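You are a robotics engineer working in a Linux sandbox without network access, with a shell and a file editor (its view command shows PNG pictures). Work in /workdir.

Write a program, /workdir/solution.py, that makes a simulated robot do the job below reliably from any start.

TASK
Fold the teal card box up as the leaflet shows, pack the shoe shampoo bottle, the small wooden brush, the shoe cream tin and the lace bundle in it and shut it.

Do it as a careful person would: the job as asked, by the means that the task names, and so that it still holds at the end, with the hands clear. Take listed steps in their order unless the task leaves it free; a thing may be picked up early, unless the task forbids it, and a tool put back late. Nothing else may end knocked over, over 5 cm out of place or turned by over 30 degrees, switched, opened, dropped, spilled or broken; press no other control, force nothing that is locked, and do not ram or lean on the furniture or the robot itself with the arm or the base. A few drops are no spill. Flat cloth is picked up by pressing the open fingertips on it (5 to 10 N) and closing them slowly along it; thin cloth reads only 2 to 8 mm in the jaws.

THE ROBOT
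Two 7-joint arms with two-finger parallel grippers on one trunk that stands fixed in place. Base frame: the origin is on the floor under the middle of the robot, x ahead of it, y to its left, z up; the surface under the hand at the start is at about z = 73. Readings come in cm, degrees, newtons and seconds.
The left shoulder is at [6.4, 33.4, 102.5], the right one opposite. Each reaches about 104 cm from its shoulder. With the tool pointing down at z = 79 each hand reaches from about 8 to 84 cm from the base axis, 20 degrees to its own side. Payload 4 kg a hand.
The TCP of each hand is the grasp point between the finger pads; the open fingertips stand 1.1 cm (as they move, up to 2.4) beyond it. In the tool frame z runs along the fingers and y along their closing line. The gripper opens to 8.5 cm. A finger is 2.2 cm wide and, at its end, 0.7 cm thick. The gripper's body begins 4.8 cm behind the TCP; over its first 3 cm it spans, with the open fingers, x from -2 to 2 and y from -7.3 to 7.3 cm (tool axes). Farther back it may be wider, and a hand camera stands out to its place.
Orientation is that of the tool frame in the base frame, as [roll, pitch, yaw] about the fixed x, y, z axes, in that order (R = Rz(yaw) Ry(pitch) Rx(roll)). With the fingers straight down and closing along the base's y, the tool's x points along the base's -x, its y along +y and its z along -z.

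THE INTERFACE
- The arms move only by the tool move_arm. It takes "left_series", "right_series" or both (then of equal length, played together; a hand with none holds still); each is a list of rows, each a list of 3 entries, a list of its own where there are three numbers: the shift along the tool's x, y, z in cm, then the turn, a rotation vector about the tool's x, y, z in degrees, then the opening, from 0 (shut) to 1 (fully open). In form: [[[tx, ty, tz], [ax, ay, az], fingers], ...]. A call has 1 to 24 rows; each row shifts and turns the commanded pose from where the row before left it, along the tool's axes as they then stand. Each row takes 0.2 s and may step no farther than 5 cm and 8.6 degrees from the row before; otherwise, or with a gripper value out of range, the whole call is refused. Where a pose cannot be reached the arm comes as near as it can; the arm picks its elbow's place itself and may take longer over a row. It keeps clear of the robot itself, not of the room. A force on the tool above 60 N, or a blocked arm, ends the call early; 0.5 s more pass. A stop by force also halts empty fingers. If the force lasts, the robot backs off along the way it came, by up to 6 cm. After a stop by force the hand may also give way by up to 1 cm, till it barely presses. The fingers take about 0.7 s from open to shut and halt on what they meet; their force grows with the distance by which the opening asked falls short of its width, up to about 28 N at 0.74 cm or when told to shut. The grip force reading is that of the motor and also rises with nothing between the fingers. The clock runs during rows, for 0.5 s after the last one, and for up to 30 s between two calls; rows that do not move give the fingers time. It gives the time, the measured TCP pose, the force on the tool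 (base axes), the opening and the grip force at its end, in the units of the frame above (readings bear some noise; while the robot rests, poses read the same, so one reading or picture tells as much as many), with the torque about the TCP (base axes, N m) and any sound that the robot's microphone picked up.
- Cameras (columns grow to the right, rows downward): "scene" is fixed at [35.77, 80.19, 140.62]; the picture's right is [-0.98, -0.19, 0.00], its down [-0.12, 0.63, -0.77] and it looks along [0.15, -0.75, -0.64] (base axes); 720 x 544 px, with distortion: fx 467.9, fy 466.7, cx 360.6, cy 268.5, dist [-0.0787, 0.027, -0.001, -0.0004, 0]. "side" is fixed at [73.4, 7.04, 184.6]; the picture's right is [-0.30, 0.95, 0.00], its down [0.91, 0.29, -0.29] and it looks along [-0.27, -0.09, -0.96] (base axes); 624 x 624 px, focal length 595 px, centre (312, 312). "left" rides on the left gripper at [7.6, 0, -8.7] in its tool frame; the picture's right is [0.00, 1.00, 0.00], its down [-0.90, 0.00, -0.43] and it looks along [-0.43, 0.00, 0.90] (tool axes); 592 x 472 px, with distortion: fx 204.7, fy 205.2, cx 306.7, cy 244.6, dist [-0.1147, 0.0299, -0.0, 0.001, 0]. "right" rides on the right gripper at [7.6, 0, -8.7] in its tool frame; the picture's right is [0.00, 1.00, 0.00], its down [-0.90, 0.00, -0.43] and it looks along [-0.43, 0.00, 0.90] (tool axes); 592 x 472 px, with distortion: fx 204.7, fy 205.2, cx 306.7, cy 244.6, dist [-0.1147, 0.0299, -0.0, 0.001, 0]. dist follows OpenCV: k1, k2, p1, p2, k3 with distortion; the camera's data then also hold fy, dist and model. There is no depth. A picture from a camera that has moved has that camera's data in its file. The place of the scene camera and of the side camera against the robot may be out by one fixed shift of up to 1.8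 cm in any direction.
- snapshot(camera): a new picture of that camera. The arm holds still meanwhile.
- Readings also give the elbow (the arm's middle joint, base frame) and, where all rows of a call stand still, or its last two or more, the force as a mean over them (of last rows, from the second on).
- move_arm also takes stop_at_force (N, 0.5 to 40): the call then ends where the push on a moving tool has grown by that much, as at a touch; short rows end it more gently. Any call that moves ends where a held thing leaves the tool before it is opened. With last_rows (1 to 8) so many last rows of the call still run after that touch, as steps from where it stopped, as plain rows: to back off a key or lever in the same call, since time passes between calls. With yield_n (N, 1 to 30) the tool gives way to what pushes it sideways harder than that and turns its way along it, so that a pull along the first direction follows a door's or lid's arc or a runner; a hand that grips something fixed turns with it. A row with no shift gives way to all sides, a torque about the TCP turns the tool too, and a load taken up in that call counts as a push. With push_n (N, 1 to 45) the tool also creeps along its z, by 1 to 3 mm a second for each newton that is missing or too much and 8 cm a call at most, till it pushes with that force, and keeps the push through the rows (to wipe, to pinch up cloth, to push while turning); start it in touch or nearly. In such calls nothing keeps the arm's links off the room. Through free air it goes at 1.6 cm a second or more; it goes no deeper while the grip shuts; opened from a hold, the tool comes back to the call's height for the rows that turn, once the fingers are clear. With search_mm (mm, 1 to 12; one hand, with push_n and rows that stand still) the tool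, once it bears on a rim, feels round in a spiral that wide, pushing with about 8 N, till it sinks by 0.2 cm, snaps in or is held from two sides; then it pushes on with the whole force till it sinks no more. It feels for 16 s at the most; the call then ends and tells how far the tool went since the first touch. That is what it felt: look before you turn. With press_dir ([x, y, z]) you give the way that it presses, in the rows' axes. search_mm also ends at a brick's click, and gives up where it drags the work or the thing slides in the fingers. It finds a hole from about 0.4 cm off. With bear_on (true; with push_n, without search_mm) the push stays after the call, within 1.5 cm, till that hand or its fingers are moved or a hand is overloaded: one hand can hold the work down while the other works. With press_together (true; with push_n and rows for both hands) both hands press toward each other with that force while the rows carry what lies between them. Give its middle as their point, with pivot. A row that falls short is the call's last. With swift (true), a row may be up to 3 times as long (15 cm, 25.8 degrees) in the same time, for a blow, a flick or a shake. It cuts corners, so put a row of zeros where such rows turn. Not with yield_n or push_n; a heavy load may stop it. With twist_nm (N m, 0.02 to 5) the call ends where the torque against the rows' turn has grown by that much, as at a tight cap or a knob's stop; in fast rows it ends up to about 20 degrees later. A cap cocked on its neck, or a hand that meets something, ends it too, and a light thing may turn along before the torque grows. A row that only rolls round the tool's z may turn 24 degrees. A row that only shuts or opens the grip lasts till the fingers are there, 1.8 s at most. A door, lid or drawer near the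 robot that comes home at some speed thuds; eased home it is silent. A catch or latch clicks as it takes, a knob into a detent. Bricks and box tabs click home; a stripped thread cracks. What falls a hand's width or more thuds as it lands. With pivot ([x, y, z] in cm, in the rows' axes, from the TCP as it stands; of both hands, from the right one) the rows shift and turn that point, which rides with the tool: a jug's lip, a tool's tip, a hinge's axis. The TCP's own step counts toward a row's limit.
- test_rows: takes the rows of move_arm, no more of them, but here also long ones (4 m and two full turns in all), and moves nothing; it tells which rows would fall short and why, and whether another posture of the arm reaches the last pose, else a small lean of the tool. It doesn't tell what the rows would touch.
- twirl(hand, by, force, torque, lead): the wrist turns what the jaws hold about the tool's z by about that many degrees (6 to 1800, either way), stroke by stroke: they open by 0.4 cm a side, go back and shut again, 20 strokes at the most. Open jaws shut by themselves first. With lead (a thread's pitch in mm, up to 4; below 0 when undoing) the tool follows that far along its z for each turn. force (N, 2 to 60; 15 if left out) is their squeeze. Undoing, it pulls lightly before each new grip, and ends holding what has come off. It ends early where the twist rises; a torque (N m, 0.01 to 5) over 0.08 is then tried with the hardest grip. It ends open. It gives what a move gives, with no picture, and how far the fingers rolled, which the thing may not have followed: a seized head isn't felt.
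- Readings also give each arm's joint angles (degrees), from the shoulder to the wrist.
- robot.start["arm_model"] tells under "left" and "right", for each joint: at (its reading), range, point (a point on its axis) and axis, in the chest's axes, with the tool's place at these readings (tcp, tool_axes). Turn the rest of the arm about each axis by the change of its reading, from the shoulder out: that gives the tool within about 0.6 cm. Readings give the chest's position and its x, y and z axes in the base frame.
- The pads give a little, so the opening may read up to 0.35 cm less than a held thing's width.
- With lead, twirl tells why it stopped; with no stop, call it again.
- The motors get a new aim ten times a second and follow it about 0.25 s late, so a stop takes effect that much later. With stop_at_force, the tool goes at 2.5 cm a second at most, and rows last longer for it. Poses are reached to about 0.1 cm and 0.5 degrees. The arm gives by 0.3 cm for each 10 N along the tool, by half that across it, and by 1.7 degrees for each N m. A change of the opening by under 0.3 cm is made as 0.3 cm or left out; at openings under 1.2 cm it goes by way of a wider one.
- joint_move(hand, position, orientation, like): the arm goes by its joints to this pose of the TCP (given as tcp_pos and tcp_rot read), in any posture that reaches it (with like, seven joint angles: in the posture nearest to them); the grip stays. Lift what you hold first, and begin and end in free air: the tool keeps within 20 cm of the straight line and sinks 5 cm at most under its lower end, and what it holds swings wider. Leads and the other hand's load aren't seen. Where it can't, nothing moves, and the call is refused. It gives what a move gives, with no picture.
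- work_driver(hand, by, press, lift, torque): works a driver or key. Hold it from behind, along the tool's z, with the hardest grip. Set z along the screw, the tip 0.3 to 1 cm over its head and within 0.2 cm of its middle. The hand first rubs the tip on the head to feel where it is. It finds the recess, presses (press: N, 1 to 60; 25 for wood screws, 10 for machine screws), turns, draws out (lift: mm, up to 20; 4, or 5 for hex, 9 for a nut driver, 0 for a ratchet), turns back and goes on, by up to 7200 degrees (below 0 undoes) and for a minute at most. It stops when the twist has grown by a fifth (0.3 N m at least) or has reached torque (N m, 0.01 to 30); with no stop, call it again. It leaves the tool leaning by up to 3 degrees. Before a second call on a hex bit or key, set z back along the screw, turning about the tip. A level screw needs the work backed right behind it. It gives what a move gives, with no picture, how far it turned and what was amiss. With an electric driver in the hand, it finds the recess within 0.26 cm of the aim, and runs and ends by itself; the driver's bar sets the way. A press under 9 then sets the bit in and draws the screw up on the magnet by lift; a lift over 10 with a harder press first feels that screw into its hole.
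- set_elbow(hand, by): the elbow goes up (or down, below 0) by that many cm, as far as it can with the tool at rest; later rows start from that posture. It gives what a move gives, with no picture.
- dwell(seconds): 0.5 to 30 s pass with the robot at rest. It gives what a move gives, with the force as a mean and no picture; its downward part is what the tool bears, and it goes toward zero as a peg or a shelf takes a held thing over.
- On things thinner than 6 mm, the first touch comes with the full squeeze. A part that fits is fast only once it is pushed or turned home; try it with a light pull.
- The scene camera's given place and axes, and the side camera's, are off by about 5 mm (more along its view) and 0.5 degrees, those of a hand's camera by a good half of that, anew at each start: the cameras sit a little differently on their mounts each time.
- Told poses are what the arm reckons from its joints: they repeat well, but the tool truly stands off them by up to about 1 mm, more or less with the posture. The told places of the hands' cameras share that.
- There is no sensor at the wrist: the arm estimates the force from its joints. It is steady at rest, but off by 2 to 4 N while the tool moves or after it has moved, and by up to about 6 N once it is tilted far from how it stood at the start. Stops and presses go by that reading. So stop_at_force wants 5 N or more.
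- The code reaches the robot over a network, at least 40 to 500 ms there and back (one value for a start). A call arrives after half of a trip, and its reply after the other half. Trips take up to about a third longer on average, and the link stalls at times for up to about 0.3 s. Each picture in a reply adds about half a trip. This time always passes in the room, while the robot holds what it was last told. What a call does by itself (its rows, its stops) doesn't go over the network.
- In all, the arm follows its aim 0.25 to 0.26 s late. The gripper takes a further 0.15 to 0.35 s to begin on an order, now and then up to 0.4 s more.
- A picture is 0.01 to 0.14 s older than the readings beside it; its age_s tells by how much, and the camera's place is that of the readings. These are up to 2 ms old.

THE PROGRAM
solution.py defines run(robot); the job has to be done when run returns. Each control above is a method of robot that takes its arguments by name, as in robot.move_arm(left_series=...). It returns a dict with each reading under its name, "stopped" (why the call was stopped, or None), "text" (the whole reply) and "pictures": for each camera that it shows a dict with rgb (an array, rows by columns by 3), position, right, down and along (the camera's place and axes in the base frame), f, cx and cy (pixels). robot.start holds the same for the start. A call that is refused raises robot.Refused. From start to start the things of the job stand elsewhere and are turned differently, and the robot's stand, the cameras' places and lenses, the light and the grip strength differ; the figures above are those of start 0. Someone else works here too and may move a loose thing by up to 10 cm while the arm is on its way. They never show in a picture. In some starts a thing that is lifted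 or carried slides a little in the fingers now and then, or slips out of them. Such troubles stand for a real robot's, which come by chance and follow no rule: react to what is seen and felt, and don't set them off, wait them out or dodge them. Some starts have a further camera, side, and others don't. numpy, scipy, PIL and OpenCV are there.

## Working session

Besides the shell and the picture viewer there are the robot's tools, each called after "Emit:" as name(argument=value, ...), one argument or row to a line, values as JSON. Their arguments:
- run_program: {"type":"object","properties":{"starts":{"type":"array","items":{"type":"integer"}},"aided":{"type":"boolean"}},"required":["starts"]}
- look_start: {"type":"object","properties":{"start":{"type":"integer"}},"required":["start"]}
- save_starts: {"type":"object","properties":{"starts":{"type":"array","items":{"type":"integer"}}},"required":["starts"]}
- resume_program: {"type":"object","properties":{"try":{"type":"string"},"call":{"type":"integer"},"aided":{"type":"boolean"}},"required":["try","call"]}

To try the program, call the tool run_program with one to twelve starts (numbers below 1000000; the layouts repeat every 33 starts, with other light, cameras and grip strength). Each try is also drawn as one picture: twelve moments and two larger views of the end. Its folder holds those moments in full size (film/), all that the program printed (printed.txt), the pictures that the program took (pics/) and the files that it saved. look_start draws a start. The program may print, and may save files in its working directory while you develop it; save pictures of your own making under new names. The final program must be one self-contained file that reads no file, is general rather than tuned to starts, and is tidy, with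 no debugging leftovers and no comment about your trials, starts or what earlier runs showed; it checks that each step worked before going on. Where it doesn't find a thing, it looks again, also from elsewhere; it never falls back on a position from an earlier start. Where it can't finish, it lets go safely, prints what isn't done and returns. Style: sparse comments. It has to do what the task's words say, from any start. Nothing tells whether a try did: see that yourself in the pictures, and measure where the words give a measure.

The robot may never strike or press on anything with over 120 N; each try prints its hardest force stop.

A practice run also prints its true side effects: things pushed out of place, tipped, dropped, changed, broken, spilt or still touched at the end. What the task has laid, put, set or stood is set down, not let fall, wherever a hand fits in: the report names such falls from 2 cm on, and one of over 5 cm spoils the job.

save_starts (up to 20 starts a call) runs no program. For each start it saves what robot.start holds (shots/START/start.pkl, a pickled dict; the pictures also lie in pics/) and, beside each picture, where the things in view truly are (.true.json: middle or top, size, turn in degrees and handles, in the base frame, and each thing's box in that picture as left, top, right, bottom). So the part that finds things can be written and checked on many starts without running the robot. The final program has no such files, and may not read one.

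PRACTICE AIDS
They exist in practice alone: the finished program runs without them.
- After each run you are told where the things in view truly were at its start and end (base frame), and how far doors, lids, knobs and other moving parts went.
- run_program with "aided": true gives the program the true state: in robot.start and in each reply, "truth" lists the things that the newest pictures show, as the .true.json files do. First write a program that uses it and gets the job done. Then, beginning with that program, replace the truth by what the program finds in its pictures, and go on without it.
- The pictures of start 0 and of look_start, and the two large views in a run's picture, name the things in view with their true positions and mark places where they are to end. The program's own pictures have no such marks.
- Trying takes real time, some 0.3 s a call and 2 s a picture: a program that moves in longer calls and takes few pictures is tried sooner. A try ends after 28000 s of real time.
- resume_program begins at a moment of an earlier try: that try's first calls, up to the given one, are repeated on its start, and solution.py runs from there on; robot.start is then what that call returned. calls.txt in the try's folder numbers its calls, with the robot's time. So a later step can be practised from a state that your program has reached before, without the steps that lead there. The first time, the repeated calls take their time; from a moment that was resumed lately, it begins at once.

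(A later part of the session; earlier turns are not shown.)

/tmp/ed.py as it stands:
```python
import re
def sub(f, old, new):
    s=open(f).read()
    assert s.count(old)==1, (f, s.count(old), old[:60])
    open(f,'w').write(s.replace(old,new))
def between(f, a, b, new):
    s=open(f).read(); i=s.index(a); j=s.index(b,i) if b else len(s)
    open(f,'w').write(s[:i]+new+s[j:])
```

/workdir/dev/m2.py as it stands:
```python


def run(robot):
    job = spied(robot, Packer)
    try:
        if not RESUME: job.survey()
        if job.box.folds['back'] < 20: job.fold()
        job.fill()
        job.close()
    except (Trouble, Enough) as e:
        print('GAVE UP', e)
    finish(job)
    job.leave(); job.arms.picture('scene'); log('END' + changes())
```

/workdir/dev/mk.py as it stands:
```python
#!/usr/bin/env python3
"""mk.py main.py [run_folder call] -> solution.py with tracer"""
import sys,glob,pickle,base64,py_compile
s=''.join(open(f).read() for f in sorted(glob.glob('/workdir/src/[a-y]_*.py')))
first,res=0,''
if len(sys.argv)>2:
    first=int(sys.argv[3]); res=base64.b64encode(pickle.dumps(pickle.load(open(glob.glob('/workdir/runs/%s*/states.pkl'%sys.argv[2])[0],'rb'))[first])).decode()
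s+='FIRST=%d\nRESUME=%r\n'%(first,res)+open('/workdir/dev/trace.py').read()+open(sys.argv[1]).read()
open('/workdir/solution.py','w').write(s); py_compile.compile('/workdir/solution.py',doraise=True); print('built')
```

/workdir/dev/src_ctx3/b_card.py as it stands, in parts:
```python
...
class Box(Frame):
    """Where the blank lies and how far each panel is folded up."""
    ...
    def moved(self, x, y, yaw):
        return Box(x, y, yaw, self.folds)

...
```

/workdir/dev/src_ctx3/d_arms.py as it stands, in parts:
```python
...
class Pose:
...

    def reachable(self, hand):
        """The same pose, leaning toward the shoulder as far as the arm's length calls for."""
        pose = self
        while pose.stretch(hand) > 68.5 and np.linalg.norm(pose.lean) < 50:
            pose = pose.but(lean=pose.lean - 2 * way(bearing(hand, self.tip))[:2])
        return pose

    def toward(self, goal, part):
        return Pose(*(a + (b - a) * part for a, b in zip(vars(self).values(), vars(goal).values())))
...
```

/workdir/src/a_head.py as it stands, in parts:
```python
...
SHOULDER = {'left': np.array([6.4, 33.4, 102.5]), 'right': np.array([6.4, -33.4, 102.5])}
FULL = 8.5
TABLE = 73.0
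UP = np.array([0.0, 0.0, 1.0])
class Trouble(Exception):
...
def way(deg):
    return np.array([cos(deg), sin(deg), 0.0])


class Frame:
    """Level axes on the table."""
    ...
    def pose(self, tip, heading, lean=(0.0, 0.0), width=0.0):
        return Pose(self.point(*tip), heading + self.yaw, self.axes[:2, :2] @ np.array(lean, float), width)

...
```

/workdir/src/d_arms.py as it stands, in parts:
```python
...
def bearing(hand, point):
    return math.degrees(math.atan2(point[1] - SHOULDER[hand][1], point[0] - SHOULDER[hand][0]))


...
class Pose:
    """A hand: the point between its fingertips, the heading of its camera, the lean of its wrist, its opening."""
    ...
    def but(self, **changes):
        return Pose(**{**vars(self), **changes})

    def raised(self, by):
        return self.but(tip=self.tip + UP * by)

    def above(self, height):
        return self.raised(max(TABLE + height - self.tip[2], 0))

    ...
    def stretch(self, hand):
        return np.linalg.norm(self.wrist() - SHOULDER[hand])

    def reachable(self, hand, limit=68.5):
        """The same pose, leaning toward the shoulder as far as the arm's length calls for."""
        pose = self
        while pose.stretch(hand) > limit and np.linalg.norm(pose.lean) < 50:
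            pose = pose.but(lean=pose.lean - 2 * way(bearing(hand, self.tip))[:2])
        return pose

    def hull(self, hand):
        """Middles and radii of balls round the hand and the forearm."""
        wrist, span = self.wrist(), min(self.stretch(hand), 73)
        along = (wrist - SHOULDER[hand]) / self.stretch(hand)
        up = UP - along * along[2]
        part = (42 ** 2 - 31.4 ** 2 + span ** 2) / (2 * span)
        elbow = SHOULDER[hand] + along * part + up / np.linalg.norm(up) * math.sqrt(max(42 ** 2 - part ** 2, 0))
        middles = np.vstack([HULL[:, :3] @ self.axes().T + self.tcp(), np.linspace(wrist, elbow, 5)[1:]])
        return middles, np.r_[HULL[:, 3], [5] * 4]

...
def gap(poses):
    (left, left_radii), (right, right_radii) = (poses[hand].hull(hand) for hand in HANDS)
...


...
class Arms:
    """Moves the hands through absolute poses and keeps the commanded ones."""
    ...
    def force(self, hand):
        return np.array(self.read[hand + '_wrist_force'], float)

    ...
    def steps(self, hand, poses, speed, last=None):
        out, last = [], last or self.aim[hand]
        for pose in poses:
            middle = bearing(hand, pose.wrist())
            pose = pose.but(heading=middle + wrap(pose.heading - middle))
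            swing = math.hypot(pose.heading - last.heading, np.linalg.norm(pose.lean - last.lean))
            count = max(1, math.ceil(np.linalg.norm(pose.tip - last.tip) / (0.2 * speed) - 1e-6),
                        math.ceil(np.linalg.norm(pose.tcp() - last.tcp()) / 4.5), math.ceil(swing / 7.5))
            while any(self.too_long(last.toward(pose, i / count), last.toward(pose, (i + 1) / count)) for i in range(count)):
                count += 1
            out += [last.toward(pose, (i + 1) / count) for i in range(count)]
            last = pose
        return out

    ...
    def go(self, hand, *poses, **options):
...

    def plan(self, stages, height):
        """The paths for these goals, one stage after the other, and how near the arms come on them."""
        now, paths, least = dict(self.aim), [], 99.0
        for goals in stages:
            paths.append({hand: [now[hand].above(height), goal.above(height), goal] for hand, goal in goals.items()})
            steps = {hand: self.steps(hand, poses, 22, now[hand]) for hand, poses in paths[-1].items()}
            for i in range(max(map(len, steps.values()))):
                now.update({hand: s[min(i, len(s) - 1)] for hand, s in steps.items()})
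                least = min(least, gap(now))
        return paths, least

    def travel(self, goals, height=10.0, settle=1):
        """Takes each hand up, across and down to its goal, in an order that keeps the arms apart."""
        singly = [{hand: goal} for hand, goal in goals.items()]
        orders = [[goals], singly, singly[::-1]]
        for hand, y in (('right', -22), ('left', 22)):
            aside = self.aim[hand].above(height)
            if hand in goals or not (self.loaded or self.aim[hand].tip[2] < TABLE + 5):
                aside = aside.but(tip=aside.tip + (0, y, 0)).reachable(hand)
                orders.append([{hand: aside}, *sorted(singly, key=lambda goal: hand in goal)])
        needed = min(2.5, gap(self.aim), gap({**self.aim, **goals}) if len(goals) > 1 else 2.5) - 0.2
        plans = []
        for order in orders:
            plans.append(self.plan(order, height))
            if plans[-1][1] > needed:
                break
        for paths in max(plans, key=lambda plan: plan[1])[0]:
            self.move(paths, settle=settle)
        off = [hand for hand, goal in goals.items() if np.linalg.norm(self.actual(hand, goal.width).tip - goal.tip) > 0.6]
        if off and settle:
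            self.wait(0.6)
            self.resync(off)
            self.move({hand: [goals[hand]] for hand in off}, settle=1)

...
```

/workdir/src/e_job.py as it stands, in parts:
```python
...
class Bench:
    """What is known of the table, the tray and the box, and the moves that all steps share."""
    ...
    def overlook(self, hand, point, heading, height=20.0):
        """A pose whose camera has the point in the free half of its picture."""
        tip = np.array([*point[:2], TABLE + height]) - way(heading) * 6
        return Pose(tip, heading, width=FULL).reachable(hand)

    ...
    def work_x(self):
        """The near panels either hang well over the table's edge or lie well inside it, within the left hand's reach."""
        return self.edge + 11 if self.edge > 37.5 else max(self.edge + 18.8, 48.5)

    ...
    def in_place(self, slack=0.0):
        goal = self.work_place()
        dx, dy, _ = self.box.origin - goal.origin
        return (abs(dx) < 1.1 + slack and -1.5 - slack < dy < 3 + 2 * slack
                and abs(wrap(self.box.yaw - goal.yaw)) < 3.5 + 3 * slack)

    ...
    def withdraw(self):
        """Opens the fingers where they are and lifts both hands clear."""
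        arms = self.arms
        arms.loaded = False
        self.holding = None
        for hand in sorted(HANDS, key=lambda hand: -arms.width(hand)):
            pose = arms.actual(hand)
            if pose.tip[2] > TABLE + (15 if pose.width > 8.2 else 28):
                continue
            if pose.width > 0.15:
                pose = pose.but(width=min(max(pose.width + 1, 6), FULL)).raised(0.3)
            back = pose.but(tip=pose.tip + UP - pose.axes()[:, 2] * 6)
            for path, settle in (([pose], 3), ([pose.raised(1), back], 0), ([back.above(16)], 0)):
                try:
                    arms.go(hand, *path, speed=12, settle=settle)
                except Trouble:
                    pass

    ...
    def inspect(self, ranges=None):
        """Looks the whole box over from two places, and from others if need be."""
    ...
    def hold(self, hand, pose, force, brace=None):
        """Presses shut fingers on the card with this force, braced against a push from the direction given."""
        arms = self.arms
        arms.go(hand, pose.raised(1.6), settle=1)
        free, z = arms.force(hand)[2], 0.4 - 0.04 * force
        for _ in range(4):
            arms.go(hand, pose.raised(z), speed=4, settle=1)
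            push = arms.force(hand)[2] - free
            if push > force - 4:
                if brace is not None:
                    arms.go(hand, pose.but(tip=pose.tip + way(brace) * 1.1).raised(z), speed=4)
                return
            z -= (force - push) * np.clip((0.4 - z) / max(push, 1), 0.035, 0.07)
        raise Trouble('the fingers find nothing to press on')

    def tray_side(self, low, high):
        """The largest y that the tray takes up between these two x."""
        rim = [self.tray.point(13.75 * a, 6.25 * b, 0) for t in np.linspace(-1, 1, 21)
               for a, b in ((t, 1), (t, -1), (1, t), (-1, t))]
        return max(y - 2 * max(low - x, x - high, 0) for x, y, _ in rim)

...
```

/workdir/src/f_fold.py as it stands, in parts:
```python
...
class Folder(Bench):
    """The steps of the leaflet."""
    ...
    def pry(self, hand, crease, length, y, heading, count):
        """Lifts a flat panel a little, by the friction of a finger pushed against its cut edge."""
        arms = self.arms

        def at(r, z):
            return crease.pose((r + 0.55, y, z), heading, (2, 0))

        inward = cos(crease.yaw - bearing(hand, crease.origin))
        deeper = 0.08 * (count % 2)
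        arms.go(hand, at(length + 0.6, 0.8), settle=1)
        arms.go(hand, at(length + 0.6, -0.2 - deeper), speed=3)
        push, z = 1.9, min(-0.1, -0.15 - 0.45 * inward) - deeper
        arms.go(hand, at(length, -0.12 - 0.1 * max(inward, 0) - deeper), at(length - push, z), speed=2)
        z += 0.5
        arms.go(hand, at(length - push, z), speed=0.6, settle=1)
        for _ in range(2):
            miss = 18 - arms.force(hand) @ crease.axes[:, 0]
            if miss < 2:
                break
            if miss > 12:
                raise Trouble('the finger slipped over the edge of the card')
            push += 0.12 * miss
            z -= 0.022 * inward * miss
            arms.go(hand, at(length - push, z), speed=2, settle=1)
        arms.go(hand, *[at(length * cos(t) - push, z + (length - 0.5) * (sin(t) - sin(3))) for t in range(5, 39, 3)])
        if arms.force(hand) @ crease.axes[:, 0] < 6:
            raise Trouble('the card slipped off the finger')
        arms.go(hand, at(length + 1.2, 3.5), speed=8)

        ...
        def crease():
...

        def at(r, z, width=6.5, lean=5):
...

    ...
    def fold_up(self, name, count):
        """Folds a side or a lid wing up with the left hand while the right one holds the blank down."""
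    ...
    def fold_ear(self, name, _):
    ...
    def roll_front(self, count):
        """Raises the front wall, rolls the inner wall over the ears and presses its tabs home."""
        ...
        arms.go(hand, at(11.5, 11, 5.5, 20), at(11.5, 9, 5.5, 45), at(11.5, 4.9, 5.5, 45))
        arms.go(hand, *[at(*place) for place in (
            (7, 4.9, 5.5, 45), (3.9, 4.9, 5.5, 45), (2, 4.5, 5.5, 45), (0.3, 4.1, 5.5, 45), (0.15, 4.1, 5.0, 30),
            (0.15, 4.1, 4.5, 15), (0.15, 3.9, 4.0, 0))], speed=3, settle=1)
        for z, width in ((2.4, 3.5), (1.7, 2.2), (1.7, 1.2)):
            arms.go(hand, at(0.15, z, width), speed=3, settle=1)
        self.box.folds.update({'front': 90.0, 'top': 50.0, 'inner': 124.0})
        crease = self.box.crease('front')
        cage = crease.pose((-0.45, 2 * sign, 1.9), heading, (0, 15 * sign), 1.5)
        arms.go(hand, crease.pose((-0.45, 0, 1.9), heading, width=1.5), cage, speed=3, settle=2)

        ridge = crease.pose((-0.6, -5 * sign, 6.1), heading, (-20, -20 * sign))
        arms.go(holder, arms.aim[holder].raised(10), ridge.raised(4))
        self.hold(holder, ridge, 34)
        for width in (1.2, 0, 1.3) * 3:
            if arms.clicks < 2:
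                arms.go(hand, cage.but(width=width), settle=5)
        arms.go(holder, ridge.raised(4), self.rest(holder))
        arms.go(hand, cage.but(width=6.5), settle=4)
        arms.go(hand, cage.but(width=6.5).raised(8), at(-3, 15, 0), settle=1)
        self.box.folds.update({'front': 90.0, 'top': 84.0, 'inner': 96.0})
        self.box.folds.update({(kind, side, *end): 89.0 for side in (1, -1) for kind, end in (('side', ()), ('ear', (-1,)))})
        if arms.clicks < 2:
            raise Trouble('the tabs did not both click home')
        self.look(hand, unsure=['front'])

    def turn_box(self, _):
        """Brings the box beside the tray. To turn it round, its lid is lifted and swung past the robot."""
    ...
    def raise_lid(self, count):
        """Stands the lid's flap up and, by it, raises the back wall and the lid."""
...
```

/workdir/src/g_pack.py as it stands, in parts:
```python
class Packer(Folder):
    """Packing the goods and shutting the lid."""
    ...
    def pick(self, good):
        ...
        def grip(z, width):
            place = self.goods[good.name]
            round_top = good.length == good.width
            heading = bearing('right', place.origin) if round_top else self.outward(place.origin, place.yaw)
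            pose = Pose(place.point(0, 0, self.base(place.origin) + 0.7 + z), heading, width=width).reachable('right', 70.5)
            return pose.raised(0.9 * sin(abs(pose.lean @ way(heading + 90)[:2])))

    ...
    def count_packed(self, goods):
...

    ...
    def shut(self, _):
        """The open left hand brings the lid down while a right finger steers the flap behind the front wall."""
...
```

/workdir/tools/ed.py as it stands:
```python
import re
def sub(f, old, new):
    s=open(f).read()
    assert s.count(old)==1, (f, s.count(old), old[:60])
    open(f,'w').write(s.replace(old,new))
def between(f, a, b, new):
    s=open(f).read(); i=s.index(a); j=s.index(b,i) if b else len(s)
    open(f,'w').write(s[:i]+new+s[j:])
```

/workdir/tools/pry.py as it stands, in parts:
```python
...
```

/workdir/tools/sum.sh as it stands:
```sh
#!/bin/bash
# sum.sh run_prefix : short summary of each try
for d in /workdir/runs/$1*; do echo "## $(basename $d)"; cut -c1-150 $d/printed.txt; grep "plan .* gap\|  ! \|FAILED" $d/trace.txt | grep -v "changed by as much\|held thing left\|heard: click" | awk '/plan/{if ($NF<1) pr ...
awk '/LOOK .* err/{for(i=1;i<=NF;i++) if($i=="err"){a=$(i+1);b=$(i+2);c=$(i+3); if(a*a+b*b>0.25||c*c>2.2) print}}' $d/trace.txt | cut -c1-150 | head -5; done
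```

```bash
cd /workdir; python3 - <<'EOF'
exec(open('tools/ed.py').read())
f='src/f_fold.py'
between(f,"        arms.go(hand, at(length + 0.6, 0.8), settle=1)","        arms.go(hand, at(length - push, z), speed=0.6","""        arms.go(hand, at(length + 0.6, 0.8), settle=1)
        # A push toward the robot makes the arm rise, so the finger is sent deeper to keep it on the table.
        rise = max(inward, 0)
        arms.go(hand, at(length + 0.6, -0.2 - 0.15 * rise - deeper), speed=3)
        push, z = 1.9, min(-0.1, -0.15 - 0.45 * inward) - deeper
        arms.go(hand, at(length, -0.12 - 0.28 * rise - deeper), at(length - push, z - 0.3 * rise), speed=2)
        z += 0.5
""")
between(f,"        cage = crease.pose(","        arms.go(holder, arms.aim[holder].raised(10)","""        for spread in range(15, -6, -1):
            cage = crease.pose((-0.45, 2 * sign, 1.9), heading, (0, spread * sign), 1.5)
            if cage.stretch(hand) < 70.3:
                break
        arms.go(hand, crease.pose((-0.45, 0, 1.9), heading, width=1.5), cage, speed=3, settle=2)
        ridge = crease.pose((-0.6, -5 * sign, 6.1), heading, (-20, (spread - 35) * sign))
""")
sub(f,"arms.go(hand, cage.but(width=6.5).raised(8), at(-3, 15, 0), settle=1)","arms.go(hand, cage.but(width=6.5, lean=(0, 0)).raised(8), at(-3, 15, 0).reachable(hand), settle=1)")
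f='src/d_arms.py'
sub(f,"paths.append({hand: [now[hand].above(height), goal.above(height), goal] for hand, goal in goals.items()})",
"""paths.append({hand: [pose.above(height).reachable(hand, 70.5) for pose in (now[hand], goal)] + [goal]
                          for hand, goal in goals.items()})""")
sub('src/e_job.py',"for path, settle in (([pose], 3), ([pose.raised(1), back], 0), ([back.above(16)], 0)):","""for path, settle in (([pose], 3), ([pose.raised(1), back.reachable(hand, 70.5)], 0),
                                 ([back.above(16).reachable(hand, 70.5)], 0)):""")
EOF
cat > tools/dry.py <<'EOF'
exec(open('/workdir/tools/lib.py').read())
import itertools, collections
WORST=collections.defaultdict(lambda:[0,None,999,None,99,None]); CASE=None
def who():
    f=sys._getframe(2)
    while f.f_code.co_name in ('go','travel','approach','<lambda>','hold','move'): f=f.f_back
    return '%s:%d'%(f.f_code.co_name,f.f_lineno)
def move(self,paths,speed=22,settle=0,**k):
    w=WORST[who()]; st={h:self.steps(h,p,22) for h,p in paths.items()}
    for i in range(0,max(map(len,st.values()))):
        for h,s in st.items():
            self.aim[h]=p=s[min(i,len(s)-1)]; d=p.stretch(h)
            if d>w[0]: w[0:2]=d,(h[0],CASE)
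            if d<w[2]: w[2:4]=d,(h[0],CASE)
        if i%2==0:
            g=gap(self.aim)
            if g<w[4]: w[4:6]=g,CASE
    self.clicks=2
Arms.move=move; Arms.actual=lambda s,h,width=None: s.aim[h]; Arms.wait=lambda *a:None; Arms.swing_elbow=lambda *a:None
Arms.width=lambda s,h:0.3
def init(s,r): s.aim={'left':Pose((45,35,95),90),'right':Pose((45,-25,95),0)}; s.loaded=False; s.clicks=0
Arms.__init__=init
Bench.look=lambda *a,**k:0
Bench.hold=lambda s,h,p,f,b=None: s.arms.go(h,p)
def pry(s,hand,crease,length,y,heading,count): s.arms.go(hand,*[crease.pose((r+.55,y,z),heading,(2,0)) for r,z in ((length+.6,0),(length-2,3),(length+1.2,3.5))])
Folder.pry=pry
cases=[(e,yaw,dx,y0) for e,dxs in ((29.2,(-3,)),(34.2,(2,)),(39.2,(-3,)),(44.2,(0,3))) for dx in dxs for yaw,y0s in ((0,(14,22)),(180,(17,33))) for y0 in y0s]
for CASE in cases:
    e,yaw,dx,y0=CASE; j=Packer(None); j.edge=e; j.tray=Frame(e+20,-30,90); j.box=Box(j.work_x()+dx,y0,yaw)
    near=-1 if yaw==0 else 1
    for n in (('side',near),('side',-near)): j.fold_up(n,0)
    for n in [('ear',s,en) for s in (near,-near) for en in (1,-1)]: j.fold_ear(n,0)
    j.roll_front(0); j.latched=True; j.turn_box(0)
    j.box=j.box.moved(j.work_x()+dx,2 if y0 in (14,17) else 11,0)
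    for n in (('wing',-1),('wing',1)): j.fold_up(n,0)
    j.raise_lid(0); j.count_packed([]) if 0 else None; j.shut(0); j.inspect()
for k,w in WORST.items():
    s=''
    if w[0]>70.6: s+=' far %.1f %s'%(w[0],w[1])
    if w[2]<27: s+=' near %.1f %s'%(w[2],w[3])
    if w[4]<0.5: s+=' gap %.1f %s'%(w[4],w[5])
    if s: print(k,s)
EOF
sed -i 's/^Bench.look=/Bench.view=lambda *a:None\nBench.look=/' tools/dry.py; time python3 tools/dry.py
```

```text
fold_up:149  far 72.7 ('l', (44.2, 0, 3, 14)) near 26.0 ('l', (29.2, 180, -3, 33))
pry:26  far 73.4 ('l', (44.2, 0, 3, 14)) near 21.2 ('l', (29.2, 180, -3, 33))
stand:98  far 72.6 ('l', (44.2, 0, 3, 14)) near 23.6 ('l', (29.2, 180, -3, 33))
stand:101  far 71.4 ('l', (44.2, 0, 3, 14)) near 23.4 ('l', (29.2, 180, -3, 33))
stand:102  far 70.9 ('l', (44.2, 0, 3, 14)) near 22.8 ('l', (29.2, 180, -3, 33))
stand:103  near 24.9 ('l', (29.2, 180, -3, 33))
bend_over:123  gap 0.4 (29.2, 180, -3, 17)
bend_over:131  gap 0.2 (29.2, 180, -3, 17)
bend_over:133  gap 0.2 (29.2, 180, -3, 17)
fold_up:156  far 71.0 ('r', (44.2, 0, 3, 22))
fold_ear:182  far 71.8 ('l', (44.2, 180, 3, 17))
fold_ear:186  far 72.4 ('l', (44.2, 0, 3, 14))
fold_ear:187  far 72.0 ('l', (44.2, 0, 3, 14))
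fold_ear:190  far 71.7 ('l', (44.2, 0, 3, 14))
fold_ear:180  far 73.1 ('l', (44.2, 0, 3, 14))
roll_front:225  far 74.1 ('r', (44.2, 0, 3, 22)) gap -1.0 (29.2, 0, -3, 22)
roll_front:227  far 73.6 ('r', (44.2, 0, 3, 22))
roll_front:230  far 71.1 ('r', (44.2, 0, 3, 22))
roll_front:234  far 70.8 ('r', (44.2, 0, 3, 22))
roll_front:243  far 73.7 ('r', (44.2, 180, 3, 33)) near 26.5 ('l', (29.2, 0, -3, 22)) gap -0.2 (44.2, 0, 3, 22)
roll_front:244  far 73.3 ('r', (44.2, 180, 3, 33)) near 25.3 ('l', (29.2, 0, -3, 22))
roll_front:248  far 73.7 ('r', (44.2, 180, 3, 33)) near 26.5 ('l', (29.2, 0, -3, 22))
roll_front:250  far 72.4 ('r', (44.2, 0, 3, 22))
raise_lid:285  far 71.0 ('r', (44.2, 0, 3, 22))
raise_lid:289  far 71.0 ('r', (44.2, 0, 3, 22))
raise_lid:291  far 70.6 ('l', (44.2, 0, 3, 14))
real	0m11.913s
user	0m11.890s
sys	0m0.100s
```

```bash
cd /workdir; python3 - <<'EOF'
exec(open('tools/ed.py').read())
import glob
f='src/d_arms.py'
between(f,"    def reachable(","    def hull(",'''    def reachable(self, hand):
        """The same pose, leaning toward the shoulder or away from it as far as the arm's reach calls for."""
        pose = self
        while not FOLDED < pose.stretch(hand) < STRETCHED and np.linalg.norm(pose.lean) < 65:
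            pose = pose.but(lean=pose.lean + way(bearing(hand, self.tip))[:2] * (1 if pose.stretch(hand) < 50 else -1))
        return pose

''')
sub(f,"""paths.append({hand: [pose.above(height).reachable(hand, 70.5) for pose in (now[hand], goal)] + [goal]
                          for hand, goal in goals.items()})""","paths.append({hand: [now[hand].above(height), goal.above(height), goal] for hand, goal in goals.items()})")
sub(f,"""        for pose in poses:
            middle =""","""        for pose in poses:
            pose = pose.reachable(hand)
            middle =""")
sub(f,"aside = aside.but(tip=aside.tip + (0, y, 0)).reachable(hand)\n                orders.append([{hand: aside}, ","orders.append([{hand: aside.but(tip=aside.tip + (0, y, 0))}, ")
sub('src/a_head.py',"FULL = 8.5\n","FOLDED, STRETCHED = 25.4, 70.8\nFULL = 8.5\n")
f='src/e_job.py'
sub(f,"""for path, settle in (([pose], 3), ([pose.raised(1), back.reachable(hand, 70.5)], 0),
                                 ([back.above(16).reachable(hand, 70.5)], 0)):""","for path, settle in (([pose], 3), ([pose.raised(1), back], 0), ([back.above(16)], 0)):")
sub(f,"return Pose(tip, heading, width=FULL).reachable(hand)","return Pose(tip, heading, width=FULL)")
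sub(f,"return self.edge + 11 if self.edge > 37.5 else max(self.edge + 18.8, 48.5)","return min(self.edge + 11, max(self.edge + 10, 54.4)) if self.edge > 37.5 else max(self.edge + 18.8, 48.8)")
sub(f,"return (abs(dx) < 1.1 + slack and -1.5","return (-1.1 - 0.6 * slack < dx < 1.1 + 0.8 * slack and -1.5")
between(f,"        free, z = arms.force(hand)[2], 0.4 - 0.04 * force","    def tray_side(",'''        free, shift = arms.force(hand), UP * (0.4 - 0.04 * force)
        for _ in range(5):
            arms.go(hand, pose.but(tip=pose.tip + shift), speed=4, settle=1)
            *sideways, push = arms.force(hand) - free
            miss = np.zeros(2)
            if brace is not None and push > 8:
                miss = np.array(sideways) * min(force / push, 2) + 6 * way(brace)[:2]
            if push > force - 4 and np.linalg.norm(miss) < 5:
                return
            shift += (*0.07 * miss, (push - force) * np.clip((0.4 - shift[2]) / max(push, 1), 0.035, 0.07))
        if push < force - 8:
            raise Trouble('the fingers find nothing to press on')

''')
sub('src/f_fold.py',"at(-3, 15, 0).reachable(hand)","at(-3, 15, 0)")
sub('src/f_fold.py',"if cage.stretch(hand) < 70.3:","if cage.stretch(hand) < STRETCHED - 0.5:")
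s=open('src/g_pack.py').read()
s=s.replace("width=width).reachable('right', 70.5)","width=width).reachable('right')").replace(".reachable('right', 70.5)","")
open('src/g_pack.py','w').write(s)
EOF
grep -n "reachable" src/*.py | cut -c1-150; python3 tools/dry.py; python3 dev/mk.py dev/m2.py 047_start41 19
```

```text
src/d_arms.py:49:    def reachable(self, hand):
src/d_arms.py:117:            pose = pose.reachable(hand)
src/g_pack.py:48:            pose = Pose(place.point(0, 0, self.base(place.origin) + 0.7 + z), heading, width=width).reachable('right')
fold_up:149  far 70.8 ('l', (44.2, 0, 3, 14)) near 26.2 ('l', (29.2, 180, -3, 33))
pry:26  far 70.8 ('l', (44.2, 180, 3, 17)) near 25.3 ('l', (29.2, 180, -3, 33))
stand:98  near 25.8 ('l', (29.2, 180, -3, 33))
stand:101  near 25.4 ('l', (29.2, 180, -3, 33))
stand:102  near 25.4 ('l', (29.2, 180, -3, 33))
stand:103  near 25.5 ('l', (29.2, 180, -3, 33))
bend_over:123  gap 0.4 (29.2, 180, -3, 17)
bend_over:131  gap 0.2 (29.2, 180, -3, 17)
bend_over:133  gap 0.2 (29.2, 180, -3, 17)
fold_ear:186  far 70.7 ('l', (44.2, 0, 3, 14))
fold_ear:187  far 70.7 ('l', (44.2, 0, 3, 14))
fold_ear:190  far 70.6 ('l', (44.2, 0, 3, 14))
fold_ear:180  far 70.7 ('l', (44.2, 0, 3, 14))
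roll_front:225  far 70.7 ('r', (44.2, 0, 0, 22)) gap -1.0 (29.2, 0, -3, 22)
roll_front:227  far 70.8 ('r', (44.2, 0, 3, 22))
roll_front:243  far 70.7 ('r', (44.2, 180, 3, 33)) near 26.8 ('l', (29.2, 0, -3, 22)) gap -0.0 (44.2, 0, 3, 22)
roll_front:244  far 70.7 ('r', (34.2, 180, 2, 33)) near 25.5 ('l', (29.2, 0, -3, 22))
roll_front:248  far 70.7 ('r', (44.2, 180, 3, 33)) near 26.8 ('l', (29.2, 0, -3, 22))
roll_front:250  far 70.7 ('r', (44.2, 0, 0, 22))
turn_box:266  far 70.7 ('r', (44.2, 0, 0, 22))
raise_lid:297  far 70.8 ('r', (44.2, 0, 0, 14))
shut:144  far 70.8 ('r', (44.2, 0, 0, 14))
check_lid:170  far 70.8 ('r', (44.2, 0, 3, 14))
inspect:129  far 70.8 ('r', (44.2, 0, 3, 14))
built
```

```bash
cd /workdir; python3 dev/mk.py dev/m2.py
```

```text
built
```

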